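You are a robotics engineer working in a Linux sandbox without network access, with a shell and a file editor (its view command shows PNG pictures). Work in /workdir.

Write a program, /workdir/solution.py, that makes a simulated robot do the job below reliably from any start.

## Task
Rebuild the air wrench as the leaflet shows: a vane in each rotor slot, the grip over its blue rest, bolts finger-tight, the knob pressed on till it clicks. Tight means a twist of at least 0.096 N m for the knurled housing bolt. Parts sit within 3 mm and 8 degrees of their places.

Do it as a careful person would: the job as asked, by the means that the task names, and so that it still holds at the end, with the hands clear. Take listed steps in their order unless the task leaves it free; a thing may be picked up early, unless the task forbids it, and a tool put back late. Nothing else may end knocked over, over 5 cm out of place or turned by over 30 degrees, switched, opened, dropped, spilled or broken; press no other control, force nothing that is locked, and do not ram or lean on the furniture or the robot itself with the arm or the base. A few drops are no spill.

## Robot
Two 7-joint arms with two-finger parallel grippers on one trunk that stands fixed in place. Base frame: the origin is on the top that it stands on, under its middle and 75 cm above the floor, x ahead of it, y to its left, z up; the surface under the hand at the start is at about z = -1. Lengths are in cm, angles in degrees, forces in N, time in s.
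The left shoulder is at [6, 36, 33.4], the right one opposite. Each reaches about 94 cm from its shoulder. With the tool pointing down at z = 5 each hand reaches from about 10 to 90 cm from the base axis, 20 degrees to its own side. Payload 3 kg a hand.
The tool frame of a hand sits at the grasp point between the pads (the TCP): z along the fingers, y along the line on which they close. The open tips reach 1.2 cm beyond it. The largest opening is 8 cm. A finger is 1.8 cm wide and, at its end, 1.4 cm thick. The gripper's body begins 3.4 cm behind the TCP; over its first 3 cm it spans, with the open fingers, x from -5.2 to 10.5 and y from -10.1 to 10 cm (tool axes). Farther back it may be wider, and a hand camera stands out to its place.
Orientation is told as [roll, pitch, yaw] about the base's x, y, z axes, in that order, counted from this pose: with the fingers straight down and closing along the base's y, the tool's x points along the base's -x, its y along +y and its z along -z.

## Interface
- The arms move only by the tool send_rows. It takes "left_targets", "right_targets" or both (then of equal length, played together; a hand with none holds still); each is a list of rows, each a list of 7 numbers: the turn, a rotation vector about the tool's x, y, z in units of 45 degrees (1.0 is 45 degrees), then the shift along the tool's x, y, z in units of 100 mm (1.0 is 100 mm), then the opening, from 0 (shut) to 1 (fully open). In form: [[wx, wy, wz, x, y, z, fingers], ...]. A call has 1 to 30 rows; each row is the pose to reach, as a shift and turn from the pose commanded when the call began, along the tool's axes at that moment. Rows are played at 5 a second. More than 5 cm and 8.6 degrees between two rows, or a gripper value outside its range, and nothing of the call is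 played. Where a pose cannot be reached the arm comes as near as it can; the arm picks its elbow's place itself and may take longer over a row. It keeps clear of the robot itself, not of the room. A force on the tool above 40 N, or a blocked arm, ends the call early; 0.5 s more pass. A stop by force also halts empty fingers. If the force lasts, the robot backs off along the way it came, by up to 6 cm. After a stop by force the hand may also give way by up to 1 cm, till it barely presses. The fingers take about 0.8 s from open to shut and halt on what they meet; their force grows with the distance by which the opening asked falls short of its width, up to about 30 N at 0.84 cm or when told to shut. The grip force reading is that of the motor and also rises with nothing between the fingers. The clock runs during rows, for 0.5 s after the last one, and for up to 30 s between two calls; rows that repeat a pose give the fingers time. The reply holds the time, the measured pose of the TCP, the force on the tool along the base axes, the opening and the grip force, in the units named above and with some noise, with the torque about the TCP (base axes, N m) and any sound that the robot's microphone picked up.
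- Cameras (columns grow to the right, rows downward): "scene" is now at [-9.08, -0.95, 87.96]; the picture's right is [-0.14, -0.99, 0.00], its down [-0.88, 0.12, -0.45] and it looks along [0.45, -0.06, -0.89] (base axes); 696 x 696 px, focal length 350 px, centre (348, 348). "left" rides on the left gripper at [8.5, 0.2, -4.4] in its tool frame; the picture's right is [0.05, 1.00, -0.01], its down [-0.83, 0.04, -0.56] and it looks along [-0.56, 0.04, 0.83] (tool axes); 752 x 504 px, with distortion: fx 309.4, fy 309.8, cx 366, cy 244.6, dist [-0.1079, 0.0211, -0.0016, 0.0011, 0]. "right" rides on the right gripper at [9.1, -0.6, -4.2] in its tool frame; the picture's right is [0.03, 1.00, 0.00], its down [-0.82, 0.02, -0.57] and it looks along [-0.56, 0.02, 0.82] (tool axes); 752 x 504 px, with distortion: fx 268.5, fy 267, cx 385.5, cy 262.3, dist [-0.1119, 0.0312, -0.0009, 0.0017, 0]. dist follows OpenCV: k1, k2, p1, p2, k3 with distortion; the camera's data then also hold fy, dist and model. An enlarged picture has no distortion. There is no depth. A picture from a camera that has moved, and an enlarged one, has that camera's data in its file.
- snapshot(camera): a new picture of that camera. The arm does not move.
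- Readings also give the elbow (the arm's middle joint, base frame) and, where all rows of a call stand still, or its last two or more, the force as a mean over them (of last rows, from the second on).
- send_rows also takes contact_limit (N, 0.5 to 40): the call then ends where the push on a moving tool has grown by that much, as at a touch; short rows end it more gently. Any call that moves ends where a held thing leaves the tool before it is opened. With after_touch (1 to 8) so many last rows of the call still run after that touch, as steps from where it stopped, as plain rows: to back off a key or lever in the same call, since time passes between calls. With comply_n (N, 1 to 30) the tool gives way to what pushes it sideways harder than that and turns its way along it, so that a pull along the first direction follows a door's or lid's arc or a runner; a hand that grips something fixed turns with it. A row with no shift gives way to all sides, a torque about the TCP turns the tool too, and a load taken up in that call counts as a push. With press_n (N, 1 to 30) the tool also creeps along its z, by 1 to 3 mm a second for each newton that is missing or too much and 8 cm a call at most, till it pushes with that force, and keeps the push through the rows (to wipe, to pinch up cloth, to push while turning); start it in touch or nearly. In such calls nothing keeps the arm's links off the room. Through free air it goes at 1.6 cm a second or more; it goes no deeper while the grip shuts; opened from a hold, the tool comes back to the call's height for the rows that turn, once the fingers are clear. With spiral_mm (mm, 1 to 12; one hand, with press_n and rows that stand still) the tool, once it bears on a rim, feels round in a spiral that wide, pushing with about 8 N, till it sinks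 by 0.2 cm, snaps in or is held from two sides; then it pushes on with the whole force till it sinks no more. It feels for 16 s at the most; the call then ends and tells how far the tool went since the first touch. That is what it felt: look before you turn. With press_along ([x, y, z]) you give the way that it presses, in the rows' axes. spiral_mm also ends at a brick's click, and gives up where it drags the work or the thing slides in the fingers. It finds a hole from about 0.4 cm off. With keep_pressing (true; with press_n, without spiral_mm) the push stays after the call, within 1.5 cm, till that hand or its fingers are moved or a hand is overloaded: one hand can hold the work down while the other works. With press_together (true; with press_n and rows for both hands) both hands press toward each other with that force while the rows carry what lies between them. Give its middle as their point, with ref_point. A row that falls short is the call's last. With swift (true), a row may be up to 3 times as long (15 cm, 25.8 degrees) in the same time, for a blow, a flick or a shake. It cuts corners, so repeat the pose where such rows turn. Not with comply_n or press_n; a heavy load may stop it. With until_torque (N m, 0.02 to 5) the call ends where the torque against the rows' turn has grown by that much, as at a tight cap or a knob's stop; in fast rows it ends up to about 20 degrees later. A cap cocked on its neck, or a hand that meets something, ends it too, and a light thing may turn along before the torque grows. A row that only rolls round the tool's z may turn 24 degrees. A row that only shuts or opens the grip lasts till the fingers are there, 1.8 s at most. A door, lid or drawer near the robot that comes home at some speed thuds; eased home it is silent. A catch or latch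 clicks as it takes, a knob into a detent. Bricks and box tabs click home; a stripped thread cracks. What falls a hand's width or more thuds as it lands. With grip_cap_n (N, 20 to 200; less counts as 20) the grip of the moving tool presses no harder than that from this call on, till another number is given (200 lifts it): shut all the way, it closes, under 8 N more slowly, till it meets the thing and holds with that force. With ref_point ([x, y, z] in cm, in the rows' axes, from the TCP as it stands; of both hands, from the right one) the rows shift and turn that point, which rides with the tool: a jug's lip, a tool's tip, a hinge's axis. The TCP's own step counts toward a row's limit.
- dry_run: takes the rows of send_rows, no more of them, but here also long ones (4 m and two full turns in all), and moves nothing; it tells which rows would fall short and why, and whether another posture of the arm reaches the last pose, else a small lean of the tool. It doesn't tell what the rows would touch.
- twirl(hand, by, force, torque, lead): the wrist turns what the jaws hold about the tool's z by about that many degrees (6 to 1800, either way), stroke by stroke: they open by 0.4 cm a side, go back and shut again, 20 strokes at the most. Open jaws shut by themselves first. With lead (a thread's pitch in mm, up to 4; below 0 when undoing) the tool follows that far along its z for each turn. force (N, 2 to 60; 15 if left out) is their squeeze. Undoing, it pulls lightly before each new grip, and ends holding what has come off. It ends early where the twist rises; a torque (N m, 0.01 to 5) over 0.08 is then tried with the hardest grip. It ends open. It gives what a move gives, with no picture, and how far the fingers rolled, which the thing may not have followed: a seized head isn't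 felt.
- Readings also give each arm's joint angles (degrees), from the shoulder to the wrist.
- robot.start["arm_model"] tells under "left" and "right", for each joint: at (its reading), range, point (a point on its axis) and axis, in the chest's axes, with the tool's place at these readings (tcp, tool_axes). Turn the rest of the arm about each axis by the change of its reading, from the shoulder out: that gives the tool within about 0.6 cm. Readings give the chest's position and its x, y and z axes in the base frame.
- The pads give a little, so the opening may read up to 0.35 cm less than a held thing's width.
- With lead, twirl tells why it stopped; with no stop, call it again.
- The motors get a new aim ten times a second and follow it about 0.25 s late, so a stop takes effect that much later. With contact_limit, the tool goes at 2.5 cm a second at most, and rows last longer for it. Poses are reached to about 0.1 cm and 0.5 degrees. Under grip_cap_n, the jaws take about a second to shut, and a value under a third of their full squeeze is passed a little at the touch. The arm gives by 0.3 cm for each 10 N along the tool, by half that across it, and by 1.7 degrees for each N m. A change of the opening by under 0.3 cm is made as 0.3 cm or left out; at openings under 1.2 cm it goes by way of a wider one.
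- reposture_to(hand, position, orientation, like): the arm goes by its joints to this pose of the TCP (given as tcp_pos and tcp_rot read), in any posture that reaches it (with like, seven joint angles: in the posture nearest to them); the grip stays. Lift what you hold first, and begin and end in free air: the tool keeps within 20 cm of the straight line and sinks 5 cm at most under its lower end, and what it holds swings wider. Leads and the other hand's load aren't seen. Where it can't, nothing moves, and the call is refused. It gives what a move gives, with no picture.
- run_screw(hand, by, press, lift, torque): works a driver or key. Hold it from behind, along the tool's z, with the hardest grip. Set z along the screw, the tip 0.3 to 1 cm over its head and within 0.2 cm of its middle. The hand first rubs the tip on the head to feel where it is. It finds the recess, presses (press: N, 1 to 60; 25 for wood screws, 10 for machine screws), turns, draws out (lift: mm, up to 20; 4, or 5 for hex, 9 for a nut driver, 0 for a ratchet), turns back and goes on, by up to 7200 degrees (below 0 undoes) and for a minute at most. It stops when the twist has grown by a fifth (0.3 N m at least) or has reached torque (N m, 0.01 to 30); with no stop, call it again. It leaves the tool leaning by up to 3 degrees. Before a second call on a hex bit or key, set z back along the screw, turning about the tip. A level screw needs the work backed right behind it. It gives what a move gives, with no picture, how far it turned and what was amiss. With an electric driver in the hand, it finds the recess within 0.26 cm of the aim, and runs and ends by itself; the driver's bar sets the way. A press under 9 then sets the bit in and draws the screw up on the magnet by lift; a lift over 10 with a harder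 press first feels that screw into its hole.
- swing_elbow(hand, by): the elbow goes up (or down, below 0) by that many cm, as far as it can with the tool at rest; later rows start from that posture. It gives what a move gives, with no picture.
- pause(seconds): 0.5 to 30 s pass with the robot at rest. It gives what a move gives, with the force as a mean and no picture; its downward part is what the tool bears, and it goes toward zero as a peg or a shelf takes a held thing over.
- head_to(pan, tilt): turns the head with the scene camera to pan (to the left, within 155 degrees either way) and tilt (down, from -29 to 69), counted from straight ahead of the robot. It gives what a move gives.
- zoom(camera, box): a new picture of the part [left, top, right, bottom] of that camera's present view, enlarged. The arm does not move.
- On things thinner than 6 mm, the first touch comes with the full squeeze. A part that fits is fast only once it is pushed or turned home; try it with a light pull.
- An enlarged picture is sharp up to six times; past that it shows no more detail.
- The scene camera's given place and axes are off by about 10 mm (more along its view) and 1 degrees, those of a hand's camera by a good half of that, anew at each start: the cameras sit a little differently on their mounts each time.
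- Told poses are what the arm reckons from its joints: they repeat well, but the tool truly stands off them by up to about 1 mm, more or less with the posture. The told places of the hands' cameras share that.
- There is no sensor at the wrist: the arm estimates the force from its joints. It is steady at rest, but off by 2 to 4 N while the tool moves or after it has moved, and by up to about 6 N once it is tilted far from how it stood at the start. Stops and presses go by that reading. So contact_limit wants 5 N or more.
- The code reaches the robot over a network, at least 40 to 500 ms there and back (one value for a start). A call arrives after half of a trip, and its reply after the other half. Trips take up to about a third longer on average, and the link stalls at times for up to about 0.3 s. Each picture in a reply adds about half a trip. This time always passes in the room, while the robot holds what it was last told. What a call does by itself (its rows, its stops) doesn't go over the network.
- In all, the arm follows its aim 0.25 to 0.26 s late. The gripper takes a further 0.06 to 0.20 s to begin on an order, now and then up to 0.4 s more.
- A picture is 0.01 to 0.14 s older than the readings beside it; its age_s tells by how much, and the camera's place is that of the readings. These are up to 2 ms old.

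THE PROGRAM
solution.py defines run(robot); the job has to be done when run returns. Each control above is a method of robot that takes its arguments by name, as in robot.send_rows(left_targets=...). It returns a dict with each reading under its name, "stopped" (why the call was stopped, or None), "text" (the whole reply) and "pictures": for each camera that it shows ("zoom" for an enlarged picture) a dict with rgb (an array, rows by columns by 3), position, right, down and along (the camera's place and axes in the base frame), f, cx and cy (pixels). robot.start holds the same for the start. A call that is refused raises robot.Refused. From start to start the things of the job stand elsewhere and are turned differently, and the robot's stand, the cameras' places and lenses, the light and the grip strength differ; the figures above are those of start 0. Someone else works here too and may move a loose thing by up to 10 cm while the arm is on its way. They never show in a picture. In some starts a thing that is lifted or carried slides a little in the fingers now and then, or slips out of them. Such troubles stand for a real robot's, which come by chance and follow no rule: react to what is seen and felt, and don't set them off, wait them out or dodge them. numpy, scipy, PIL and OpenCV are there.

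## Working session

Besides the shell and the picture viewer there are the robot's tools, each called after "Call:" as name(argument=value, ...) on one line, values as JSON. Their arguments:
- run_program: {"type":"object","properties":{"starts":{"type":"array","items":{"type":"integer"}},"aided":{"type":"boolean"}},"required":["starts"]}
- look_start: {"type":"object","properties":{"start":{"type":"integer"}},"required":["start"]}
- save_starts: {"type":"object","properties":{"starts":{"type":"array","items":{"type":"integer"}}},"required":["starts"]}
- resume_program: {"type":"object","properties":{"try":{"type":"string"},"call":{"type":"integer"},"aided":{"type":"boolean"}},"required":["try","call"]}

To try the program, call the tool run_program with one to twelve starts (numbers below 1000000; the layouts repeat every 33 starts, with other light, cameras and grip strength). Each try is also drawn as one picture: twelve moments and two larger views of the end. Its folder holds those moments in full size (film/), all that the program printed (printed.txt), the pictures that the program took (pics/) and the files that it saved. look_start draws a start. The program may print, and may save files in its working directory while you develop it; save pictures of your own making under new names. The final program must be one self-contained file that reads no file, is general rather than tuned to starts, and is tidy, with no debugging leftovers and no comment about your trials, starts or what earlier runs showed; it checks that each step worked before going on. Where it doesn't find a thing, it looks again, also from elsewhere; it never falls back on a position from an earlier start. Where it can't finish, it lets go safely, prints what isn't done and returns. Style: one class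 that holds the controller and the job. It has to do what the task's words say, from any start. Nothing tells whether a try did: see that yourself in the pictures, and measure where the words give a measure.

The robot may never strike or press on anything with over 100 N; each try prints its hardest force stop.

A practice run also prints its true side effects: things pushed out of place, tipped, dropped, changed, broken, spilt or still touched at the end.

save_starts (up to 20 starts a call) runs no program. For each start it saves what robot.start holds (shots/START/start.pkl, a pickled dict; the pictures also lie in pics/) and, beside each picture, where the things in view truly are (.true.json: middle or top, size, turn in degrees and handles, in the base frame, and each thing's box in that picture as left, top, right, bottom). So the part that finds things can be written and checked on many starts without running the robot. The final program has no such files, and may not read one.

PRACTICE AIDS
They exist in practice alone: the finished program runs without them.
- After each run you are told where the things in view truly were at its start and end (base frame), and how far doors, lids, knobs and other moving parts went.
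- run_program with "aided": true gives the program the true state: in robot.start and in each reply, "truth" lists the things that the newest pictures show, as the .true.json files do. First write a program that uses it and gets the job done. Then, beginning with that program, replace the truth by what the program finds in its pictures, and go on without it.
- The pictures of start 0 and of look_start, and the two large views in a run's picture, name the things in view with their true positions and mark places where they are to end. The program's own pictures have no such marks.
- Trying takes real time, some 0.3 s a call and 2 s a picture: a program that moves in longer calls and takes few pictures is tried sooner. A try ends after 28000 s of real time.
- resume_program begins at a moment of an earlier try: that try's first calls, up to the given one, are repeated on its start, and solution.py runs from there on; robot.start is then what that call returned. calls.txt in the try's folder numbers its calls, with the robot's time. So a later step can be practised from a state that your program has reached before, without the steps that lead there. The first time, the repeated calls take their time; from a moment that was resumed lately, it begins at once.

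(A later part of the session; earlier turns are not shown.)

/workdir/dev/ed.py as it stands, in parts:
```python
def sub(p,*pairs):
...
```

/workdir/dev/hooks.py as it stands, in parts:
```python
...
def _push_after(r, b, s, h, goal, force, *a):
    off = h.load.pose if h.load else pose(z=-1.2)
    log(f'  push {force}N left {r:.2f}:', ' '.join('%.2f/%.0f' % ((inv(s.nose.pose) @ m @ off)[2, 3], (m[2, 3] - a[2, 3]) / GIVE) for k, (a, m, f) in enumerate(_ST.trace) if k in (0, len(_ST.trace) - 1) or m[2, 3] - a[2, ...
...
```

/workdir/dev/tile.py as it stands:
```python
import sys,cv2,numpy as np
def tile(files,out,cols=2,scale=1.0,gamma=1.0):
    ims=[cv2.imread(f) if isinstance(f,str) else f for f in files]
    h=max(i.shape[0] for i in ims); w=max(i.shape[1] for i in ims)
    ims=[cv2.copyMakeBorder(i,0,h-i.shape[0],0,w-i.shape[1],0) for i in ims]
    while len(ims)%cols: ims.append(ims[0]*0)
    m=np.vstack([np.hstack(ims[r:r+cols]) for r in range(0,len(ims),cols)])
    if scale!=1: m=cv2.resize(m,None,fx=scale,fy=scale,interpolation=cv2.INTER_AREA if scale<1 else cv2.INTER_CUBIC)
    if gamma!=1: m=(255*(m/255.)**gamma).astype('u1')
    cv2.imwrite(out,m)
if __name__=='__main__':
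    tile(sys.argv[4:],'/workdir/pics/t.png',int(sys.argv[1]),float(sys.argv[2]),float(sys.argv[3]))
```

```bash
cd /workdir; cat src/e_job.py
```

```text
    # ------------------------------------------------------------ planning

    def way_in(self, kind):
        """The poses through which the next part has to come down: from where it meets its first guide to its seat."""
        there = {part.kind.name: part.pose for part in self.placed}
        count = sum(part.kind is kind for part in self.placed)
        nose = self.nose.pose

        def over(T, point, height, yaw=0):
            return pose(*apply(T, point)[:2], nose[2, 3] + height, yaw_of(T) + yaw)

        def keyed(axis, height, to_pin):
            """Turned so that its hole meets the pin, and drawn by that share from the axis toward it."""
            x, y, _ = apply(there['pin'], (0, 0, height + 1.1)) - axis
            return pose(*axis[:2], nose[2, 3] + height, np.degrees(np.arctan2(y, x))) @ pose(to_pin * (np.hypot(x, y) - PIN_AT[0]))

        if kind is FRONT:
            return [keyed(nose[:3, 3], height, to_pin) for height, to_pin in ((5.5, 1), (0.5, 0), (-0.3, 0))]
        if kind is CYLINDER:
            axis = apply(there['rotor'], (0, 0, 6.45)) + 0.05 * nose[:3, 0]
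            return [keyed(axis, 5.5, 1), keyed(axis, 4.85, 0), keyed(nose[:3, 3], 0.5, 0)]
        if kind is REAR:
            axis = apply(there['rotor'], (0, 0, 7.5))
            return [keyed(axis, 6.45, 0), keyed(axis, 5.6, 0.5), keyed(axis, 4.9, 0.3)]
        if kind is VANE:
            slot = there['rotor'] @ pose(yaw=60 * count)
            out = (0.862 + 2.27 + apply(inv(slot) @ there['cylinder'], (-0.22, 0, 4.4))[0]) / 2
            return [over(slot, (out, 0, 6.45), 4.9), over(slot, (out, 0, 4.3), 0.5)]
        if kind is HOUSING:
            return [pose(*there['rear plate'][:2, 3], nose[2, 3] + z, yaw_of(nose)) for z in (5.8, 4.5)] + [raised(nose, 0.8), nose]
        if kind is BOLT:
            return [over(T, (*BOLTS_AT[count], 0), z) for T, z in ((there['cover'], 7.2), (nose, 1), (nose, -0.3))]
        T, point, heights, yaw = {
            'pin': (nose, (*PIN_AT, 0), (-0.3, -1.1), 0),
            'bearing': (there.get('rear plate', nose), (0, 0, 0), (6.5, 5.7) if count else (-0.3, -1.1), 0),
            'rotor': (nose, (0, 0, 0), (3.4, -1.6), 30),
            'cover': (there.get('housing'), (0, 0, 6.6), (6.7, 6.6), 0),
            'knob': (there.get('cover'), (0, 0, 2.6), (9.2, 8.2), 0)}[kind.name]
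        return [over(T, point, height, yaw) for height in heights]

    def awkwardness(self, poses, relief, gap, drop):
        """What each pose of a hand costs, for each arm, and by how much it has to stay higher."""
        costs = np.array([np.max([strain(hand, raised(poses, z)) for z in (0, 7, 14)], 0) + self.trespass(hand, poses)
                          for hand in self.hands])
        costs[:, (lean_of(poses) > 57) | (abs(poses[:, 2, 1]) > 0.3)] = np.inf
        lifts = np.zeros(len(poses))
        for k in np.array_split(np.flatnonzero(np.isfinite(costs).any(0)), 8):
            tight, near, wide = np.maximum(hand_shortfalls(relief, poses[k], gap), 0)
            lifts[k] = tight
            costs[:, k] += (np.where(tight > drop, np.inf, 3 * tight / (drop + 0.1))
                            + 2.5 * np.minimum(3 * (near - tight), 1) + 0.8 * np.minimum(3 * (wide - tight), 1))
        return costs, lifts

    def options(self, part, goal, relief):
        """Ways to take a part from where it is to its seat or to a place on the bench, the easiest first."""
        kind, options = part.kind, []
        if norm(goal[:2, 3] - self.nose.pose[:2, 3]) < 5:
            drop, period = kind.drop, kind.period or 10
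        else:
            drop, period = 0.1, 360 if kind is HOUSING or lean_of(goal) > 45 else 20
        spins = np.array([pose(yaw=a) for a in range(0, 360, period)])
        outward = goal[:2, 3] - self.nose.pose[:2, 3]
        ways = holds(part)
        for g in kind.grips:
            G = np.array([way.pose for way in ways if way.grip is g])
            pick_costs = self.awkwardness(part.pose @ G, relief, g.opening, 0)[0] + g.cost
            if kind in (FRONT, REAR, CYLINDER):
                pick_costs += 0.6 * (1 + G[:, 0, 0])
            usable = np.isfinite(pick_costs).any(0)
            if not usable.any():
                continue
            G, pick_costs = G[usable], pick_costs[:, usable]
            puts, index = np.unique((goal @ spins @ G[:, None]).reshape(-1, 16).round(4) + 0, axis=0, return_inverse=True)
            puts, index = puts.reshape(-1, 4, 4), index.reshape(len(G), -1)
            put_costs, lifts = self.awkwardness(puts, relief, g.opening, drop)
            if 1 < norm(outward) < 4:
                put_costs += 0.4 * (1 + puts[:, :2, 0] @ unit(outward))
            costs = pick_costs[:, :, None] + put_costs[:, index]
            options += [Record(cost=costs[h, i, s], hand=self.hands[h], grip=g, hold=G[i], spin=spins[s],
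                               pick=part.pose @ G[i], put=puts[index[i, s]], lift=lifts[index[i, s]])
                        for h, i, s in np.argwhere(np.isfinite(costs))]
        return sorted(options, key=lambda option: option.cost)

    def plan(self, part, path):
        """The easiest of those ways that the arm can truly follow."""
        relief = self.relief([part])
        options = self.options(part, path[-1], relief)
        options.sort(key=lambda o: o.cost + 2 * sum(o.hand is way.hand and alike(o.pick, way.pick) for way in self.tried_ways))
        entry = path[0][2, 3] - path[-1][2, 3]
        for _ in range(40):
            if not options:
                break
            way = options[0]
            hand, other = way.hand, self.other(way.hand)
            if other.post != 'parked':
                if self.trespass(hand, way.pick) > 0.2 or norm(way.pick[:2, 3] - other.shoulder[:2]) < 30:
                    self.park(other)
                else:
                    self.watch(other)
            there = [*self.routes(hand, hand.aim, standoff(way.pick), relief)[0], way.pick]
            put = raised(way.put, way.lift)
            onward = [*self.routes(hand, way.pick, raised(put, entry + 2), relief, Record(part=part, pose=inv(way.hold)))[0], put]
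            end = 'pick' if not self.in_reach(hand, there) else 'put' if not self.in_reach(hand, there + onward) else None
            if end is None:
                return way
            options = [o for o in options if o.hand is not hand or not alike(getattr(o, end), getattr(way, end))]
        return None

    # ------------------------------------------------------------ handling

    def hand_parts(self, hand):
        H, gap = self.measured(hand), self.reading[hand.name + '_finger_gap']
        return [make_part(PALM, H), *(make_part(FINGER, H @ pose(yaw=a) @ pose(y=gap / 2)) for a in (0, 180))]

    def look_closely(self, way, part):
        """Measures a part on the bench from two sides, and ends over it. Tells whether it is there."""
        hand, kind, over = way.hand, part.kind, standoff(way.pick)
        around, spot = surroundings(part), apply(part.pose, way.grip.at)
        aside = [self.viewpoint(hand, spot, yaw_of(over) + a, 54, distance) for distance in (15, 22) for a in (45, -45, 0)]
        aside.sort(key=lambda H: strain(hand, H) + H[2, 3] / 2 + 9 * alike(H, over))
        views = [self.photo(hand, around)] if self.go_to_first(hand, aside) else []
        if not self.travel(hand, over, gap=way.grip.opening + 0.6):
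            raise LookupError(f'the arm did not get to the {kind.name}')
        views.append(self.photo(hand, around))
        poses = [part.pose @ pose(yaw=a) for a in ((-8, 0, 8) if kind.period else (0,))]
        if lean_of(part.pose) > 45 and kind in (ROTOR, KNOB):
            poses += [T @ pose(z=kind.height, pitch=180) for T in poses]
        found = search(views, [patch(view, around) for view in views], kind, poses, 0.08, 4, part.buried, 0.3)
        found = [p for p in found if p.support > 0.25 and p.supports.min() > 0.15 and norm(middle(p) - middle(part)) < 1.6]
        if found:
            part.pose, part.support = found[0].pose, found[0].support
        return bool(found)

    def still_there(self, hand, part):
        seen = Record(**vars(part))
        fit([self.photo(hand, surroundings(part))], [seen], [loose(seen, (0.2, 0.2, 0), 0, pose(*middle(part)))], 0.3,
            self.hand_parts(hand))
        return seen.support > 0.2 and norm(middle(seen) - middle(part)) < 0.3

    def lose(self, part, what):
        self.spare = [p for p in self.spare if p is not part]
        self.lost.append(part)
        raise LookupError(f'the {part.kind.name} {what}')

    def pick_up(self, part, path):
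        """Takes a part in a way that can end on the path. Returns the way, or None if there is none."""
        for _ in range(3):
            way = self.plan(part, path)
            if way is None:
                return None
            hand, g = way.hand, way.grip
            self.tried_ways.append(way)
            if not self.look_closely(way, part):
                self.lose(part, 'is not where it was')
            grasp = part.pose @ way.hold
            change = inv(way.pick) @ grasp
            relief = self.relief([part])
            shortfall = max(hand_shortfalls(relief, grasp, g.opening)[0], 0)
            if norm(change[:3, 3]) < 0.8 and norm(turn_of(change)) < 8 and shortfall < 0.25:
                break
            self.tried_ways.pop()
        else:
            raise LookupError(f'the {part.kind.name} cannot be made out')
        roomy = hand_shortfalls(relief, grasp, g.opening + 0.6)[1] < shortfall + 0.05
        self.move(hand, raised(grasp, 2.5), gap=g.opening + 0.6 * roomy, pace=2)
        if not self.still_there(hand, part):
            self.lose(part, 'has been moved')
        if not self.move(hand, grasp, pace=0.5, contact_limit=TOUCH) and hand.aim[2, 3] > grasp[2, 3] + 0.15:
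            self.lose(part, 'was touched on the way down')
        if part.kind.height < 1 or part.kind is ROTOR:
            self.steady(hand, grasp, grasp[:3, 3])
        self.move(hand, hand.aim, gap=0)
        hand.load = Record(part=part, pose=squared(inv(self.measured(hand)) @ part.pose, g), grip=g, home=part.pose)
        self.check_grip(hand)
        self.move(hand, raised(hand.aim, 1), raised(hand.aim, 4), pace=1)
        self.check_grip(hand)
        return way

    def holding(self, hand):
        gap, width = self.reading[hand.name + '_finger_gap'], hand.load.grip.width
        return max(0.1, width - 0.5) < gap < width + 0.3

    def check_grip(self, hand):
        if not self.holding(hand):
            part = hand.load.part
            self.let_go(hand)
            self.lose(part, 'is not in the fingers')

    def landmarks(self):
        """What can still be seen of the wrench."""
        names = [part.kind.name for part in self.placed]
        first = names.index('housing') if 'housing' in names else 0
        hidden = [VANE, PIN] if 'rear plate' in names else []
        return [self.nose] + [part for k, part in enumerate(self.placed)
                              if k >= first and part.kind not in hidden and (k or 'front plate' not in names)]

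    def look_at_work(self, hand, part):
        """Pictures of a part at the wrench from both hands, each trued on the wrench itself."""
        marks = self.landmarks()
        hiders = [*marks, part, *self.hand_parts(hand)]
        points = np.vstack([apply(p.pose, p.kind.shape.edges[::5, :3]) for p in (*marks, part)])
        views = [self.photo(h, points) for h in (hand, self.other(hand))]
        H = views[0].told.pose @ inv(hand.bracket)
        fit(views, marks, [*(loose(view.told, 0.08, 0.05) for view in views),
                           *(loose(p, (0.02, 0.02, 0), (0.3, 0.3, 1) if p.kind in (*THIN, ROTOR) else (0, 0, 0.3)) for p in marks[1:])], 0.25, hiders)
        return views, hiders, H

    def measure_load(self, hand, afresh=False):
        """Finds how the part lies in the hand, and tells whether it has stayed as it was."""
        self.check_grip(hand)
        load, part = hand.load, hand.load.part
        part.pose, part.buried = self.measured(hand) @ load.pose, -np.inf
        views, hiders, H = self.look_at_work(hand, part)
        part.pose, pinch = H @ load.pose, H @ pose(*apply(load.pose, load.grip.at))
        starts = [pinch @ pose(x, 0, z, pitch=turn) @ inv(pinch) @ part.pose for x, z, turn in SLIDES]
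        free = loose(part, (0.3, 0.1, 0.3), (1, 4, 0) if part.kind is VANE else (2, 4, 2), pinch)
        fit(views, [part], [loose(part, 0.012, 0.1, pinch)], 0.1, hiders)
        unmoved, support = part.pose, part.support
        best_fit(views, part, starts, free, hiders)
        corners = part.kind.shape.edges[:, :3] * (part.kind.period > 0, part.kind.period > 0, 1)
        slid = part.support > support + 0.06 and norm(apply(unmoved, corners) - apply(part.pose, corners), axis=1).max() > 0.15
        if not slid and not afresh:
            part.pose, part.support = unmoved, support
        load.pose = inv(H) @ part.pose
        return not slid

    def show(self, hand, H):
        """Brings a part over the wrench and measures it. A thin one is turned so that the cameras see it from two sides."""
        pivot = pose(*(H @ hand.load.pose)[:3, 3])
        poses = [pivot @ pose(yaw=a) @ inv(pivot) @ H for a in ((0, 25, -25, 50, -50) if hand.load.part.kind in THIN else (0,))]
        poses.sort(key=lambda T: strain(hand, T) + 8 * (T[:2, 0] @ polar(1, 110 * hand.side)) ** 4 + norm(T - H) / 2)
        if not any(self.travel(hand, T) for T in poses):
            raise LookupError(f'the arm did not get to the wrench with the {hand.load.part.kind.name}')
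        self.watch(self.other(hand))
        self.measure_load(hand, afresh=True)

    def insert(self, way):
        """Lines the part up over its guide, lowers it by touch and lets it go."""
        hand, kind = way.hand, way.hand.load.part.kind
        lift, force = way.lift + 0.3 * (kind is VANE), 25 if kind is PIN else 10 if kind in (HOUSING, KNOB) else 6

        def hand_at(stage, height=0.0):
            return raised(self.way_in(kind)[stage], height) @ way.spin @ inv(hand.load.pose)

        def level(goal):
            return raised(hand.aim, goal[2, 3] - hand.aim[2, 3])

        def line_up(offset):
            for allowed in (0.04, 0.06, 0.09):
                tip = apply(self.way_in(kind)[0], (*PIN_AT, 0) if kind in (FRONT, CYLINDER) else (0, 0, 0))
                self.steady(hand, offset @ hand_at(0, 0.4), tip)
                if not self.measure_load(hand):
                    return False
                if miss(self.measured(hand), offset @ hand_at(0, 0.4), tip) < allowed:
                    break
            return True

        def lower():
            end = hand_at(-1, lift)
            entered = max(hand_at(0, -0.4), end, key=lambda H: H[2, 3])
            if self.push(hand, level(entered), 10 if kind is PIN else 4, 0.15) > 0.25 or entered is end or not self.measure_load(hand):
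                return
            end = hand_at(-1, lift)
            for goal in [hand_at(stage) for stage in range(1, len(self.way_in(kind)) - 1)] + [end]:
                if end[2, 3] <= goal[2, 3] and self.push(hand, goal, force, 0.3, wiggles=(0.12, 0.2)) > 0.2:
                    return

        for offset in [np.eye(4)] * 2 + [pose(*polar(0.07, a)) for a in (0, 180, 90, 270)]:
            self.show(hand, hand_at(0, 2.5))
            if norm(turn_of(inv(hand.aim) @ hand_at(0))) > 5:
                self.move(hand, hand_at(0, 2.5))
            if line_up(offset):
                lower()
            self.check_grip(hand)
            if self.measured(hand)[2, 3] < hand_at(-1, max(kind.drop, lift + 0.3))[2, 3]:
                return self.let_go(hand)
            self.move(hand, level(hand_at(0, 1)), pace=0.5)
        raise RuntimeError(f'the {kind.name} does not go in')

    def let_go(self, hand):
        part, opening = hand.load.part, hand.load.grip.opening
        part.pose = self.measured(hand) @ hand.load.pose
        self.move(hand, hand.aim, gap=opening)
        hand.load = None
        self.move(hand, raised(hand.aim, 2), pace=1)
        self.move(hand, raised(hand.aim, 4), gap=opening + 2)

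    def press(self, hand, part, seat, force):
        """Presses a part toward its seat with the tips of the shut fingers, where it stands highest."""
        points = apply(part.pose, ring(part.kind.rim, part.kind.height)[::2 if part.kind.rim else 99])
        top = seat[2, 3] + part.kind.height
        poses = np.array([pose(x, y, z + 1.2, yaw_of(hand.aim) + a) for x, y, z in points for a in range(0, 360, 30)])
        costs = self.awkwardness(raised(poses, top + 1.2 - poses[:, 2, 3]), self.relief([part]), 0, 0.2)[0][int(hand is self.hands[1])]
        costs += norm((poses - hand.aim)[:, :3, 0], axis=1) - 20 * poses[:, 2, 3]
        H = poses[costs.argmin()]
        if np.isfinite(costs.min()) and self.travel(hand, raised(H, 4), gap=0):
            self.move(hand, raised(H, 0.5), pace=2)
            self.push(hand, raised(H, top + 0.8 - H[2, 3]), force, 0.25)
            self.move(hand, raised(H, 5), pace=2)
            self.move(hand, hand.aim, gap=5)

    def measure_seated(self, hand, part, seat):
        """Looks at a part that was let go, and tells whether it sits in its seat."""
        kind, released = part.kind, part.pose
        part.pose = seat
        views, hiders, _ = self.look_at_work(hand, part)
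        starts = [raised(seat, height) for height in np.arange(0, max(released[2, 3] - seat[2, 3], 0) + 0.6, 0.4)]
        best_fit(views, part, starts, loose(part, (0, 0, 0.2), 0.7) if kind in (PIN, BOLT) else loose(part, 0.2, 3), hiders)
        if part.support < 0.2 or colour_share(views[:1], kind, part.pose) < 0.05 * (kind is not VANE):
            self.lose(part, 'is not at its seat')
        x, y, z = middle(part) - middle(make_part(kind, seat))
        seated = np.hypot(x, y) < 0.45 and z < 0.16 and lean_of(part.pose) < (6 if kind in (VANE, KNOB, PIN) else 3)
        if seated and kind not in (*THIN, ROTOR):
            part.pose = pose(*middle(part)[:2], seat[2, 3], yaw_of(part.pose))
        return seated

    def square_up(self):
        """Pinches the cylinder and the rear plate into line, so that the housing can pass over them."""
        cylinder, rear = (next(p for p in self.placed if p.kind is kind) for kind in (CYLINDER, REAR))
        for _ in range(3):
            if norm((apply(cylinder.pose, (0, 0, 4.4)) - rear.pose[:3, 3])[:2]) < 0.06:
                return
            pinches = [(hand, self.nose.pose @ pose(z=5.1, yaw=yaw)) for hand in self.hands for yaw in (0, 180)]
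            hand, H = min(pinches, key=lambda pinch: strain(*pinch) + (pinch[0].post is not None))
            self.watch(self.other(hand))
            if self.travel(hand, raised(H, 5), gap=7.2) and self.move(hand, H, pace=0.5, contact_limit=TOUCH):
                self.steady(hand, H, H[:3, 3])
                self.move(hand, hand.aim, gap=0)
            self.move(hand, hand.aim, gap=7.2)
            self.move(hand, raised(hand.aim, 7), pace=1)
            views, hiders, _ = self.look_at_work(hand, rear)
            fit(views, [cylinder], [loose(cylinder, (0.3, 0.3, 0), 0)], 0.4, hiders)

    def roomy_spots(self, part):
        """Places on the bench with room for a hand all round, the best first."""
        taken = self.relief([part], [make_part(HOUSING, self.nose.pose)])[0] > self.bench + 0.2
        room = cv2.distanceTransform((~taken).astype(np.uint8), cv2.DIST_L2, 5) * MAP_CELL
        spots = lattice(np.arange(24, 59, 2.0), np.arange(-46, 47, 2.0), self.bench)
        reach = np.array([norm((spots - hand.shoulder)[:, :2], axis=1) for hand in self.hands])
        costs = abs(reach - np.clip(reach, 38, 58)) / 3 + norm(spots - middle(part), axis=1) / 15
        costs += np.maximum(13 - room[map_cells(spots)], 0) + 99 * (room[map_cells(spots)] < (11 if part.kind is HOUSING else 6))
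        best = []
        for _ in range(3):
            best.append(spots[costs.min(0).argmin()])
            costs[costs.min(1).argmin()] += 4
            costs += 50 * (norm(spots - best[-1], axis=1) < 12)
        return best

    def ease(self, part, relief):
        """The cost of the easiest way to bring a part over the wrench."""
        return min([99] + [way.cost for way in self.options(part, raised(self.nose.pose, 9), relief)[:1]])

    def set_aside(self, part):
        """Moves a part to a spot from where it is easy to take. Tells whether there was a way."""
        relief = self.relief([part], [make_part(HOUSING, self.nose.pose)])
        centre = apply(part.pose, part.kind.shape.skin.mean(0)) * (1, 1, 0)
        yaws = range(0, 360, 45 if part.kind is HOUSING or lean_of(part.pose) > 45 else 360)
        for spot in self.roomy_spots(part):
            goals = [pose(*spot[:2], yaw=a) @ pose(*-centre) @ part.pose for a in yaws]
            if len(goals) > 1:
                goals.sort(key=lambda T: self.ease(make_part(part.kind, T), relief))
            for goal in goals[:3]:
                way = self.pick_up(part, [goal])
                if way:
                    self.set_down(way.hand, goal @ way.spin @ inv(way.hand.load.pose))
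                    return True
        return False

    def set_down(self, hand, H):
        if not self.travel(hand, raised(H, 3)):
            raise LookupError(f'the {hand.load.part.kind.name} could not be set down')
        self.check_grip(hand)
        self.push(hand, raised(H, -0.6), 4, 0.3)
        self.let_go(hand)

    def make_room(self):
        """Moves away the parts that would be hard to get at once the wrench has grown."""
        stack, wrench = make_part(CYLINDER, raised(self.nose.pose, 2.2)), make_part(HOUSING, raised(self.nose.pose, 1))
        left = sorted(self.spare, key=lambda p: norm(middle(p) - middle(stack)))
        gone = []
        for number, kind in list(enumerate(ORDER))[len(self.placed):]:
            for part in [p for p in left if p.kind is kind and all(p is not g for g in gone)][:1]:
                gone.append(part)
                if number > len(self.placed) and kind not in THIN and norm(middle(part) - middle(stack)) < 30:
                    relief = self.relief(gone, [wrench if kind in (COVER, KNOB) else stack])
                    if self.ease(part, relief) > 6:
                        self.set_aside(part)

    def fetch(self, kind):
        """Takes up a part of this kind, if need be after moving it or its neighbours."""
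        if kind in self.missing():
            self.look_for(kind)
        path = self.way_in(kind)
        for _ in range(4):
            parts = sorted((p for p in self.spare if p.kind is kind), key=lambda p: norm(middle(p) - path[0][:3, 3]))
            for part in parts:
                way = self.pick_up(part, path)
                if way:
                    return way
            near = sorted(self.spare, key=lambda p: norm(middle(p) - middle(parts[0])))
            if not any(self.set_aside(p) for p in near if norm(middle(p) - middle(parts[0])) < 20 and p.buried < self.bench):
                break
        raise LookupError(f'there is no way to take the {kind.name}')

    # ------------------------------------------------------------ the job

    def install(self, kind):
        if kind is HOUSING:
            self.square_up()
        way = self.fetch(kind)
        hand, part = way.hand, way.hand.load.part
        self.insert(way)
        for force in (28, 37, 37) if kind in (BEARING, PIN, KNOB) else (0, 12, 25):
            if force:
                self.press(hand, part, self.way_in(kind)[-1], force)
            if self.measure_seated(hand, part, self.way_in(kind)[-1]):
                self.spare = [p for p in self.spare if p is not part]
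                return self.placed.append(part)
        raise LookupError(f'the {kind.name} does not sit right')

    def tighten(self, bolt):
        """Runs a bolt down, with the fingers above the cover's hub. Then it turns it on with a deep grip until it bears the twist."""
        head, cover_top = apply(bolt.pose, (0, 0, 8.9)), self.nose.pose[2, 3] + 7.2
        x, y, _ = head - self.nose.pose[:3, 3]
        pinches = [(hand, pose(*head[:2], cover_top + 1.45, np.degrees(np.arctan2(y, x)) + a)) for hand in self.hands for a in (0, 180)]
        hand, deep = min(pinches, key=lambda pinch: 4 * strain(*pinch) + (pinch[0].post is not None))
        self.watch(self.other(hand))

        def go_to(H):
            if not self.travel(hand, raised(H, 3), gap=2.4) or not self.move(hand, H, pace=0.5, contact_limit=TOUCH):
                raise LookupError('the fingers did not get to the bolt')
            self.steady(hand, H, head)

        for _ in range(5):
            go_to(raised(deep, 1.2))
            self.reading = self.robot.twirl(hand=hand.name, by=1100, force=15, lead=BOLT_LEAD)
            hand.aim, hand.gap = self.measured(hand), 2.4
            if self.reading['stopped']:
                break
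        go_to(deep)
        stops = 0
        for _ in range(8):
            self.move(hand, deep @ pose(yaw=25))
            self.move(hand, hand.aim, gap=0)
            self.send(hand, [deep @ pose(yaw=a) for a in range(23, -26, -2)], until_torque=BOLT_TWIST)
            stops = stops + 1 if 'torque' in (self.reading['stopped'] or '') else 0
            self.move(hand, hand.aim, gap=2.4)
            if stops == 2:
                break
        self.move(hand, raised(deep, 3), raised(deep, 6), pace=1.5)
        if not self.measure_seated(hand, bolt, pose(*head[:2], cover_top - 8)) or stops < 2:
            raise LookupError('a bolt is not tight')
        self.tight.append(bolt)

    def put_back(self):
        """Empties the hands and lifts them clear."""
        for hand in self.hands:
            hand.aim = self.measured(hand)
            if hand.load:
                self.set_down(hand, hand.load.home @ inv(hand.load.pose))
            elif hand.post is None:
                self.move(hand, raised(hand.aim, 5), pace=1)

    def persist(self, step, *arguments):
        """Tries a step again and again, each time from a fresh posture and in another way."""
        self.tried_ways = []
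        for attempt in range(7):
            try:
                return step(*arguments)
            except (LookupError, self.robot.Refused) as trouble:
                if attempt == 6:
                    raise RuntimeError(trouble) from trouble
            self.put_back()
            for hand in sorted(self.hands, key=lambda hand: hand.post is None):
                self.park(hand, unwind=attempt > 0)

    def work(self):
        if self.nose is None:
            self.get_to_know_the_bench()
        for kind in ORDER[len(self.placed):]:
            if not self.placed or kind is HOUSING:
                self.persist(self.make_room)
            for bolt in self.placed[-3:] if kind is KNOB else []:
                self.persist(self.tighten, bolt)
            self.persist(self.install, kind)
        for hand in self.hands:
            self.park(hand)
```

```bash
cd /workdir; cat dev/hooks.py dev/build.py dev/ed.py dev/lib.py; cat dev/lg; ls runs | tail -20
```

```text
# ================= development hooks
import pickle as _pk, time as _time, traceback as _tb, base64 as _b64, zlib as _zl
_LOG = []; _ST = Record(n=0, m=None, t0=_time.time(), truth={}, depth=0)
def log(*a):
    m = _ST.m
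    with open('log.txt', 'a') as f: f.write(f"[{_ST.n} {m.reading.get('clock', 0) if m else 0:.0f}s] " + ' '.join(str(x) for x in a) + '\n')
def fm(T, n=2):
    return '(' + ','.join(f'{x:.{n}f}' for x in T[:3, 3]) + f'|y{yaw_of(T):.1f} l{lean_of(T):.1f})'
def fd(T):
    return '(' + ','.join(f'{x:.2f}' for x in T[:3, 3]) + '|' + ','.join(f'{x:.1f}' for x in turn_of(T)) + ')'
class _Robot:
    def __init__(s, r): s.r = r; s.start = r.start; s.Refused = r.Refused
    def __getattr__(s, name):
        def call(**k):
            try: out = getattr(s.r, name)(**k)
            except s.r.Refused as e: log('REFUSED', name, e); raise
            _ST.n += 1
            opts = {a: b for a, b in k.items() if 'targets' not in a}
            h = k.get('hand') or ('left' if 'left_targets' in k else 'right')
            if name == 'dry_run':
                if 'every row is in' not in out['text']: log('  dry', h, out['text'][:200].replace('\n', ' '))
            elif name != 'zoom':
                extra = {a: b for a, b in out.items() if not a.startswith(('left_', 'right_', 'chest', 'head', 'text', 'pictures', 'clock', 'truth', 'stopped')) and 'joints allow' not in a and 'times' not in a}
                if out['stopped'] or extra or name not in ('send_rows', 'pause', 'head_to') or set(opts) - {'contact_limit', 'pan', 'tilt', 'seconds'}:
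                    log('  ', name, h, opts, out.get(h + '_tcp_pos'), 'F', out.get(h + '_ft_force'), 'gap', out.get(h + '_finger_gap'), str(out['stopped'])[:110], str(extra)[:400] if extra else '')
            for t in out.get('truth') or []: _ST.truth[t['name'], tuple(t['centre'])] = t
            return out
        return call
def _draw(view, parts, hiders=()):
    im = (255 * (view.rgb[..., ::-1] / 255.) ** .75).astype('u1').copy()
    for k, part in enumerate(parts):
        P, _ = seen_edges(part.kind.shape, part.pose, eye_of(view)[:3, 3], [h for h in hiders if h is not part]); P = P[P[:, 2] > part.buried]
        for p in project(view, P):
            if abs(p).max() < 1e4: cv2.circle(im, tuple(int(c) for c in np.round(p * 16)), 14, (0, 255, 0) if k == len(parts) - 1 else (255, 0, 255), -1, cv2.LINE_AA, 4)
    return im
def _save(name, views, parts, hiders=()):
    cv2.imwrite(f'o{_ST.n:04d}_{name.replace(" ", "")}.jpg', np.hstack([cv2.copyMakeBorder(_draw(v, parts, hiders), 0, max(len(w.rgb) for w in views) - len(v.rgb), 0, 0, 0) for v in views]), [cv2.IMWRITE_JPEG_QUALITY, 88])
def _pp(p): return dict(kind=p.kind.name, pose=p.pose, buried=p.buried, rest={k: v for k, v in vars(p).items() if k not in ('kind', 'pose', 'buried')})
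def _vv(v): return dict(png=cv2.imencode('.png', v.rgb)[1], f=v.f, centre=v.centre, told=v.told.pose, mount=v.mount.pose)
def _wrap(owner, name, before=None, after=None):
    g = globals()
    old = getattr(owner, name, None) if owner else g.get(name)
    if old is None: return
    def new(*a, **k):
        b = before(*a, **k) if before else None
        r = old(*a, **k)
        if after: after(r, b, *a, **k)
        return r
    setattr(owner, name, new) if owner else g.__setitem__(name, new)
def _parts_after(r, b, views, masks, wanted, bench, fallen=None):
    log('find_parts', len(wanted), fallen, ' '.join(f'{p.kind.name[:3]}{fm(p.pose, 1)}{p.score:.2f}' for p in r)); _save('find', views, r)
    _pk.dump(([_vv(v) for v in views], [np.packbits(m) for m in masks], [k.name for k in wanted], bench, fallen), open(f'f{_ST.n:04d}.pkl', 'wb'))
_wrap(None, 'find_parts', after=_parts_after)
_wrap(Mechanic, 'calibrate', after=lambda r, b, s, h: log('calibrated', h.name, fd(h.mount.pose), 'nose', fm(s.nose.pose, 3), round(s.nose.support, 2)))
_wrap(Mechanic, '__init__', after=lambda r, b, s, robot: setattr(_ST, 'm', s))
def _dump(m): _pk.dump(_state(m), open(f's{len(m.placed):02d}_{m.reading["clock"]:.1f}.pkl', 'wb'))
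_wrap(Mechanic, 'install', before=lambda s, k: (log('=====', k.name, len(s.placed), 'wall', round(_time.time() - _ST.t0)), _dump(s)))
_wrap(Mechanic, 'plan', after=lambda w, b, s, p, g: log('plan', p.kind.name, fm(p.pose), *((w.hand.name, f'cost {w.cost:.1f} w{w.grip.width} pick', fm(w.pick, 1), 'put', fm(w.put, 1), f'lift {w.lift:.2f}') if w else ['NONE'])))
_wrap(Mechanic, 'photo', after=lambda v, b, s, h, p: setattr(_ST, 'views', [*getattr(_ST, 'views', []), v][-2:]))
_wrap(Mechanic, 'look_closely', before=lambda s, h, p: p.pose, after=lambda r, b, s, h, p: (log('close', r, fm(p.pose), 'chg', fd(inv(b) @ p.pose), f'sup {p.support:.2f}'), _save('close' + p.kind.name, _ST.views, [p]), _pk.dump(([_vv(v) for v in _ST.views], _pp(p), b), open(f'c{_ST.n:04d}.pkl', 'wb'))))
def _work_after(r, b, s, h, p):
    _ST.work = r; _ST.shift = [round(norm((inv(t) @ v.told.pose)[:3, 3]), 2) for v, t in zip(r[0], _ST.tolds[-2:])]
    _pk.dump(dict(views=[dict(_vv(v), raw=t) for v, t in zip(r[0], _ST.tolds[-2:])], hiders=[_pp(x) for x in r[1]], H=r[2]), open(f'w{_ST.n:04d}.pkl', 'wb'))
_ST.tolds = []
_wrap(Mechanic, 'enlarged', after=lambda v, *a: _ST.tolds.append(v.told.pose))
_wrap(Mechanic, 'look_at_work', after=_work_after)
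_wrap(Mechanic, 'measure_load', before=lambda s, h, **k: h.load.pose, after=lambda r, b, s, h, **k: (log('show' if k else 'load', 'ok' if r else 'SLID', fd(inv(b) @ h.load.pose), f'sup {h.load.part.support:.2f}'), _save('load' + h.load.part.kind.name, _ST.work[0], [*s.landmarks(), h.load.part], _ST.work[1])))
_wrap(Mechanic, 'measure_seated', after=lambda r, b, s, h, p, seat: (log('SEATED' if r else 'NOT SEATED', p.kind.name, fd(inv(seat) @ p.pose), 'in nose', fm(inv(s.nose.pose) @ p.pose), f'sup {p.support:.2f}'), _save('seat' + p.kind.name, _ST.work[0], [*s.landmarks(), p], _ST.work[1])))
_wrap(Mechanic, 'let_go', before=lambda s, h, *a: log('let go at', fm(inv(s.nose.pose) @ s.measured(h) @ h.load.pose), 'F', s.reading[h.name + '_ft_force']))
_ST.trace = []
_wrap(Mechanic, 'send', after=lambda r, b, s, h, poses, **k: _ST.trace.append((h.aim, s.measured(h), s.reading[h.name + '_ft_force'])))
def _push_after(r, b, s, h, goal, force, *a):
    off = h.load.pose if h.load else pose(z=-1.2)
    log(f'  push {force}N left {r:.2f}:', ' '.join('%.2f/%.0f' % ((inv(s.nose.pose) @ m @ off)[2, 3], (m[2, 3] - a[2, 3]) / GIVE) for k, (a, m, f) in enumerate(_ST.trace) if k in (0, len(_ST.trace) - 1) or m[2, 3] - a[2, 3] > 2.5 * GIVE), 'xy', (inv(s.nose.pose) @ s.measured(h) @ off)[:2, 3].round(2), 'F', np.round(max((f for a, m, f in _ST.trace), key=norm, default=0)))
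_wrap(Mechanic, 'push', before=lambda *a: _ST.trace.clear(), after=_push_after)
def _noisy(name):
    old = getattr(Mechanic, name)
    def new(*a):
        try: return old(*a)
        except LookupError as e: log('TROUBLE', repr(e), *([] if type(e) is LookupError else [_tb.format_exc()])); raise
    setattr(Mechanic, name, new)
for _n in ('install', 'make_room', 'tighten'): _noisy(_n)
_wrap(Mechanic, 'tighten', before=lambda s, b: (log('===== tighten wall', round(_time.time() - _ST.t0)), _dump(s)))
_wrap(Mechanic, 'make_room', before=lambda s: (log('===== make room'), _dump(s)))
_wrap(Mechanic, 'set_aside', before=lambda s, p: log('ASIDE', p.kind.name))
_wrap(None, 'fit', after=lambda r, b, views, parts, *a: setattr(_ST, 'fitted', parts))
_wrap(Mechanic, 'still_there', after=lambda r, b, s, h, p: (log('still', r, fd(inv(p.pose) @ _ST.fitted[0].pose), f'sup {_ST.fitted[0].support:.2f}'), _save('still' + p.kind.name, _ST.views[-1:], _ST.fitted)))
_wrap(Mechanic, 'square_up', after=lambda r, b, s: log('squared', *[p.kind.name[:3] + fm(inv(s.nose.pose) @ p.pose) for p in s.placed if p.kind in KEYED]))
#MORE
def _state(m):
    return dict(bench=m.bench, leaflet=m.leaflet, wood=m.wood.astype('f2'), nose=_pp(m.nose), spare=[_pp(p) for p in m.spare], placed=[_pp(p) for p in m.placed], n=_ST.n, holders=[(r, [k.name for k in ks], y) for r, ks, y in m.holders],
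                cams=[{k: ({a: (b.shape if a == 'rgb' else b) for a, b in v.items()} if k == 'lens' else v) for k, v in vars(h).items()} for h in (*m.hands, m.head)])
def _restore(robot, blob):
    d = _pk.loads(_zl.decompress(_b64.b64decode(blob))); m = Mechanic.__new__(Mechanic); m.robot = robot; _ST.m = m
    K = {k.name: k for k in (*ORDER, NOSE)}
    mk = lambda p: Record(kind=K[p['kind']], pose=p['pose'], buried=p['buried'], **p['rest'])
    m.bench, m.leaflet, m.wood, m.nose = d['bench'], d['leaflet'], d['wood'].astype(float), mk(d['nose'])
    m.spare, m.placed = [mk(p) for p in d['spare']], [mk(p) for p in d['placed']]
    m.lost, m.tight, m.tried_ways, m.tried_posts = [], [], [], []; m.holders = [(r, [K[k] for k in ks], y) for r, ks, y in d.get('holders', [])]
    cams = [Record(**c) for c in d['cams']]
    for c in cams: c.lens['rgb'] = np.zeros(c.lens['rgb'], 'u1')
    m.hands, m.head = cams[:2], cams[2]; _ST.n = d['n']; m.reading = {}; m.reading = robot.pause(seconds=0.5)
    return m
"""build.py [test file|-] [state pkl] ; build.py final"""
import sys,glob,zlib,base64
s=''.join(open(f).read() for f in sorted(glob.glob('/workdir/src/*_*.py')))
if sys.argv[1:2]!=['final']:
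    s+=open('/workdir/dev/hooks.py').read()
    blob=base64.b64encode(zlib.compress(open(sys.argv[2],'rb').read())) if len(sys.argv)>2 else None
    s+=f'_BLOB={blob!r}\n'+(open(sys.argv[1]).read() if sys.argv[1:] and sys.argv[1]!='-' else 'def _test(m): m.work()\n')
    s+='''
def run(robot):
    robot = _Robot(robot)
    try: _test(_restore(robot, _BLOB) if _BLOB else Mechanic(robot))
    except Exception: log(_tb.format_exc()); print('EXC')
    log('END wall', round(_time.time() - _ST.t0), 'cpu', round(_time.process_time()))
'''
compile(s,'s','exec'); open('/workdir/solution.py','w').write(s); print(len(s.splitlines()),'lines')
def sub(p,*pairs):
    p='/workdir/'+{'a':'src/a_geometry.py','b':'src/b_parts.py','c':'src/c_vision.py','d':'src/d_robot.py','e':'src/e_job.py','h':'dev/hooks.py'}[p]
    s=open(p).read()
    for a,b in zip(pairs[::2],pairs[1::2]):
        if isinstance(a,tuple):
            assert s.count(a[0])==1,(a,s.count(a[0])); i=s.index(a[0]); j=s.index(a[1],i) if a[1] else len(s); s=s[:i]+b+s[j:]
        else:
            assert s.count(a)==1,(a,s.count(a)); s=s.replace(a,b)
    open(p,'w').write(s)
import glob,pickle,json,time,sys
_src=''.join(open(f).read() for f in sorted(glob.glob('/workdir/src/[a-y]_*.py'))); open('/tmp/all.py','w').write(_src); exec(compile(_src,'/tmp/all.py','exec'))
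from tile import tile
def load(name,mount=None):
    d=pickle.load(open(name+'.pkl','rb')); p=d['pic']; rgb=cv2.imread(name+'.png')[...,::-1].copy()
    return make_view(rgb,p['f'],(p['cx']-.5,p['cy']-.5),camera_pose(p),mount or Record(pose=np.eye(4)))
def truth(i):
    out=[]
    for f in sorted(glob.glob(f'/workdir/shots/{i}/pics/*.true.json')):
        d=json.load(open(f))
        for t in (d if isinstance(d,list) else d.get('things',d)):
            if not any(t['centre']==o['centre'] for o in out): out.append(t)
    return out
def survey(i):
    v=stitch([load(f'/workdir/runs/007_start{i}/t{j}{k}') for j in range(2) for k in range(4)])
    h,w=v.rgb.shape[:2]; v.grey=np.median(v.rgb[h//4:h*3//4,w//4:w*3//4].reshape(-1,3),0); return v
def draw(view,parts,hiders=(),im=None,col=(0,255,0),label=False):
    if im is None: im=(255*(view.rgb[...,::-1]/255.)**.75).astype('u1').copy()
    for part in parts:
        P,_=seen_edges(part.kind.shape,part.pose,eye_of(view)[:3,3],[h for h in hiders if h is not part]); P=P[P[:,2]>part.buried]
        for p in project(view,P):
            if abs(p).max()<1e4: cv2.circle(im,tuple(int(c) for c in np.round(p*16)),12,col,-1,cv2.LINE_AA,4)
        if label: cv2.putText(im,f'{part.kind.name[:3]}{part.score:.2f}',tuple(int(c) for c in project(view,part.pose[:3,3])),0,.5,(0,255,255),1,cv2.LINE_AA)
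    return im
def zooms(run): return sorted(glob.glob(f'/workdir/runs/{run}/pics/*_zoom.png'),key=lambda f:int(f.split('/')[-1].split('_')[0]))
def pic(f,mount=None):
    p=json.load(open(f[:-4]+'.json')); rgb=cv2.imread(f)[...,::-1].copy()
    return make_view(rgb,p['f'],(p['cx']-.5,p['cy']-.5),camera_pose(p),mount or Record(pose=np.eye(4)))
def unv(d): return make_view(cv2.imdecode(d['png'],1),d['f'],d['centre'],d['told'],Record(pose=d['mount']))
KINDS={k.name:k for k in (*ORDER,NOSE,FINGER,PALM)}
def fm(T, n=2): return '(' + ','.join(f'{x:.{n}f}' for x in T[:3, 3]) + f'|y{yaw_of(T):.1f} l{lean_of(T):.1f})'
def fd(T): return '(' + ','.join(f'{x:.2f}' for x in T[:3, 3]) + '|' + ','.join(f'{x:.1f}' for x in turn_of(T)) + ')'
def unp(p): return Record(kind=KINDS[p['kind']],pose=p['pose'],buried=p['buried'],**p['rest'])
def work(f,raw=False):
    d=pickle.load(open(f,'rb')); vs=[unv(v) for v in d['views']]; hs=[unp(p) for p in d['hiders']]
    if raw:
        for v,w in zip(vs,d['views']): v.told.pose=w['raw']
    return vs,hs,d['H']
def found(f):
    vs,ms,wanted,bench,fallen=pickle.load(open(f,'rb')); vs=[unv(v) for v in vs]
    return vs,[np.unpackbits(m)[:v.rgb[...,0].size].reshape(v.rgb.shape[:2])>0 for m,v in zip(ms,vs)],[KINDS[k] for k in wanted],bench,fallen

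def shrink(v,P,n=55):
    k=min(1,n*apply(inv(eye_of(v)),P)[2]/v.f); w=make_view(cv2.resize(v.rgb,None,fx=k,fy=k,interpolation=cv2.INTER_AREA),v.f*k,(v.centre+.5)*k-.5,v.told.pose,v.mount); return w
def mech(f):
    d=pickle.load(open(glob.glob(f)[0],'rb')); m=Mechanic.__new__(Mechanic)
    m.bench, m.leaflet, m.wood, m.nose = d['bench'], d['leaflet'], d['wood'].astype(float), unp(d['nose'])
    m.spare, m.placed = [unp(p) for p in d['spare']], [unp(p) for p in d['placed']]
    cams = [Record(**c) for c in d['cams']]; m.hands, m.head = cams[:2], cams[2]; return m
def opts(m,part,goal,n=4,relief=None):
    t=time.time(); o=m.options(part,goal,relief or m.relief([part])); print(part.kind.name,len(o),'options %.1fs'%(time.time()-t))
    for w in o[:n]: print('  ',w.hand.name, f'cost {w.cost:.1f} w{w.grip.width} pick', fm(w.pick, 1), 'put', fm(w.put, 1), f'lift {w.lift:.2f}')
    return o
def mapim(m,part=None,H=None,gap=4):
    r=m.relief([part])[0]; im=cv2.applyColorMap(np.clip((r-m.bench)*16,0,255).astype('u1'),cv2.COLORMAP_JET)
    if part is not None: im[map_cells(apply(part.pose,part.kind.shape.edges[:,:3]))]=255
    if H is not None: im[map_cells(apply(H,np.vstack([PALM_POINTS[PALM_POINTS[:,2]<11],finger_points(gap)])))]=(255,0,255)
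    return im[::-1,::-1][90:600,180:1020]
#!/bin/bash
# lg run [width] : condensed log
grep -v "  dry \|calibrated\|^  File\|^    \|Traceback" /workdir/runs/$1/log.txt | cut -c1-${2:-230}
014_start5
014_start7
015_start0
015_start3
015_start4
016_start0
016_start3
016_start4
017_start3
018_start3
019_start3
020_start3
021_start3
022_start3
023_start3
024_start3
025_start3
026_start3
027_start3
028_start3
```

```bash
cd /workdir/dev; ls ../runs/027_start3/*.pkl | grep '/s'; tail -3 ../runs/027_start3/calls.txt | cut -c1-200; python3 build.py - $(ls ../runs/027_start3/s17*.pkl)
```

```text
../runs/027_start3/s16_1952.2.pkl
../runs/027_start3/s17_2066.5.pkl
1421 2088.6 s dry_run
1422 2092.9 s send_rows
1423 2093.1 s zoom
1763 lines
```

Call:
resume_program(try="027_start3", call=1402)

```text
start 3: the program ran to its end; ended at 2121 s after 41 calls; force stops 0; side effects: wrench screw is still touched; picture: runs/029_start3/film.png
truly, at the start (base frame, cm): motor bearing middle [29.0, 23.2, -0.4], turned -46.0 degrees; brass front plate middle [28.6, 36.6, -0.4], turned 57.0 degrees; slotted rotor middle [27.6, -1.1, 3.3], turned -30.0 degrees; dark motor cylinder middle [41.3, 24.5, 1.4], turned 147.0 degrees; silver rear plate middle [46.2, -14.3, 0.0], turned 74.0 degrees; motor bearing middle [10.2, 15.5, -0.4], turned -30.0 degrees; teal wrench housing middle [31.7, -24.3, 2.0], turned 93.0 degrees; black back cover middle [44.7, 8.9, 0.5], turned 72.0 degrees; knurled housing bolt middle [22.2, -17.4, 4.1], turned -93.0 degrees; knurled housing bolt middle [22.0, -21.4, 4.1], turned -93.0 degrees; knurled housing bolt middle [21.8, -25.4, 4.1], turned -93.0 degrees; red power knob middle [42.1, 53.9, 0.0], turned -165.0 degrees; leaflet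 middle [61.9, 16.2, 12.1], turned -88.0 degrees
truly, at the end (base frame, cm): teal wrench housing middle [34.3, 11.9, 8.6], turned -92.0 degrees; black back cover middle [33.8, 5.9, 13.2], turned 147.0 degrees; knurled housing bolt middle [34.0, 2.1, 9.4], turned -75.0 degrees; knurled housing bolt middle [37.3, 7.3, 9.9], turned 44.0 degrees; knurled housing bolt middle [31.1, 7.6, 16.9], turned -16.0 degrees; red power knob middle [42.1, 53.9, 0.0], turned -165.0 degrees; leaflet middle [61.9, 16.2, 12.1], turned -88.0 degrees
EXC
```

```bash
cd /workdir; cat runs/029_start3/log.txt | cut -c1-250
```

```text
[1370 2068s] ===== bolt 17 wall 1
[1374 2078s]   dry left left hand would fall short: row 11 (row 11: the arm would meet the other arm; short by 3.0 cm and 2.0 degrees; another posture of the arm reaches the last pose)
[1375 2078s]   dry left left hand would fall short: row 13 (row 13: the arm would meet the other arm; short by 1.8 cm and 0.0 degrees; another posture of the arm reaches the last pose)
[1376 2078s]   dry left left hand would fall short: row 11 (row 11: the arm would meet the other arm; short by 3.8 cm and 1.0 degrees; another posture of the arm reaches the last pose)
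[1377 2078s]   dry left left hand would fall short: row 11 (row 11: the arm would meet the other arm; short by 3.0 cm and 4.0 degrees; another posture of the arm reaches the last pose)
[1378 2078s]   dry left left hand would fall short: row 11 (row 11: the arm would meet the robot's body; short by 1.7 cm and 2.0 degrees; another posture of the arm reaches the last pose)
[1379 2078s]   dry left left hand would fall short: row 11 (row 11: the arm would meet the robot's body; short by 5.2 cm and 2.0 degrees; another posture of the arm reaches the last pose)
[1380 2078s]   dry left left hand would fall short: row 13 (row 13: the arm would meet the robot's body; short by 3.0 cm and 0.0 degrees; another posture of the arm reaches the last pose)
[1381 2078s]   dry left left hand would fall short: row 11 (row 11: the arm would meet the other arm; short by 4.1 cm and 7.0 degrees; another posture of the arm reaches the last pose)
[1383 2078s] plan bolt (21.58,-25.27,-0.86|y0.3 l1.8) right cost 4.3 w1.38 pick (22.1,-25.3,8.6|y30.8 l30.9) put (31.0,7.9,14.5|y107.1 l30.0) lift 0.00
[1387 2089s] close True (21.65,-25.25,-0.61|y0.2 l1.5) chg (0.06,0.03,0.25|0.1,-0.5,-0.1) sup 0.34
[1389 2091s] still True (-0.02,-0.02,-0.00|0.0,-0.0,-0.0) sup 0.35
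[1397 2104s] show ok (0.09,-0.10,-0.04|-0.9,-0.1,0.0) sup 0.53
[1402 2111s] load ok (-0.00,0.04,-0.01|0.1,-0.0,-0.0) sup 0.55
[1408 2120s]   push 4N left -0.05: 7.42/-1 6.75/0 xy [-1.8  -3.11] F [-1.  0. -2.]
[1410 2120s] load ok (-0.01,0.01,-0.00|0.0,-0.0,-0.0) sup 0.58
[1410 2120s] Traceback (most recent call last):
  File "solution.py", line 1761, in run
    try: _test(_restore(robot, _BLOB) if _BLOB else Mechanic(robot))
         ~~~~~^^^^^^^^^^^^^^^^^^^^^^^^^^^^^^^^^^^^^^^^^^^^^^^^^^^^^^
  File "solution.py", line 1757, in _test
    def _test(m): m.work()
                  ~~~~~~^^
  File "solution.py", line 1648, in work
    self.persist(self.install, kind)
    ~~~~~~~~~~~~^^^^^^^^^^^^^^^^^^^^
  File "solution.py", line 1632, in persist
    return step(*arguments)
  File "solution.py", line 1731, in new
    try: return old(*a)
                ~~~^^^^
  File "solution.py", line 1698, in new
    r = old(*a, **k)
  File "solution.py", line 1575, in install
    self.insert(way)
    ~~~~~~~~~~~^^^^^
  File "solution.py", line 1436, in insert
    lower()
    ~~~~~^^
  File "solution.py", line 1428, in lower
    if end[2, 3] <= goal[2, 3] and self.push(hand, goal, force, 0.3, wiggles=(0.12, 0.2)) > 0.2:
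                                   ~~~~~~~~~^^^^^^^^^^^^^^^^^^^^^^^^^^^^^^^^^^^^^^^^^^^^^
  File "solution.py", line 1697, in new
    b = before(*a, **k) if before else None
        ~~~~~~^^^^^^^^^
TypeError: <lambda>() got an unexpected keyword argument 'wiggles'

[1410 2120s] END wall 64 cpu 9
```

```bash
cd /workdir/dev; python3 - <<'E'
from ed import sub
sub('h',"def _push_after(r, b, s, h, goal, force, *a):","def _push_after(r, b, s, h, goal, force, *a, **k):","before=lambda *a: _ST.trace.clear()","before=lambda *a, **k: _ST.trace.clear()",
"str(extra)[:400] if extra else '')","str(extra)[:400] if extra else '', out['text'][:300].replace('\\n', ' | ') if name == 'twirl' else '')")
E
python3 build.py - $(ls ../runs/027_start3/s17*.pkl)
```

```text
1763 lines
```

Call:
resume_program(try="027_start3", call=1402)

```text
start 3: the program ran to its end; ended at 2834 s after 246 calls; force stops 1, the hardest at 46 N; side effects: none; picture: runs/030_start3/film.png
truly, at the start (base frame, cm): motor bearing middle [29.0, 23.2, -0.4], turned -46.0 degrees; brass front plate middle [28.6, 36.6, -0.4], turned 57.0 degrees; slotted rotor middle [27.6, -1.1, 3.3], turned -30.0 degrees; dark motor cylinder middle [41.3, 24.5, 1.4], turned 147.0 degrees; silver rear plate middle [46.2, -14.3, 0.0], turned 74.0 degrees; motor bearing middle [10.2, 15.5, -0.4], turned -30.0 degrees; teal wrench housing middle [31.7, -24.3, 2.0], turned 93.0 degrees; black back cover middle [44.7, 8.9, 0.5], turned 72.0 degrees; knurled housing bolt middle [22.2, -17.4, 4.1], turned -93.0 degrees; knurled housing bolt middle [22.0, -21.4, 4.1], turned -93.0 degrees; knurled housing bolt middle [21.8, -25.4, 4.1], turned -93.0 degrees; red power knob middle [42.1, 53.9,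 0.0], turned -165.0 degrees; leaflet middle [61.9, 16.2, 12.1], turned -88.0 degrees
truly, at the end (base frame, cm): teal wrench housing middle [34.4, 11.9, 8.6], turned -92.0 degrees; black back cover middle [33.8, 5.9, 13.2], turned 147.0 degrees; knurled housing bolt middle [34.0, 2.1, 9.4], turned -75.0 degrees; knurled housing bolt middle [37.3, 7.3, 9.4], turned 34.0 degrees; knurled housing bolt middle [31.1, 7.6, 9.4], turned -29.0 degrees; red power knob middle [34.1, 5.7, 14.3], turned 111.0 degrees
```

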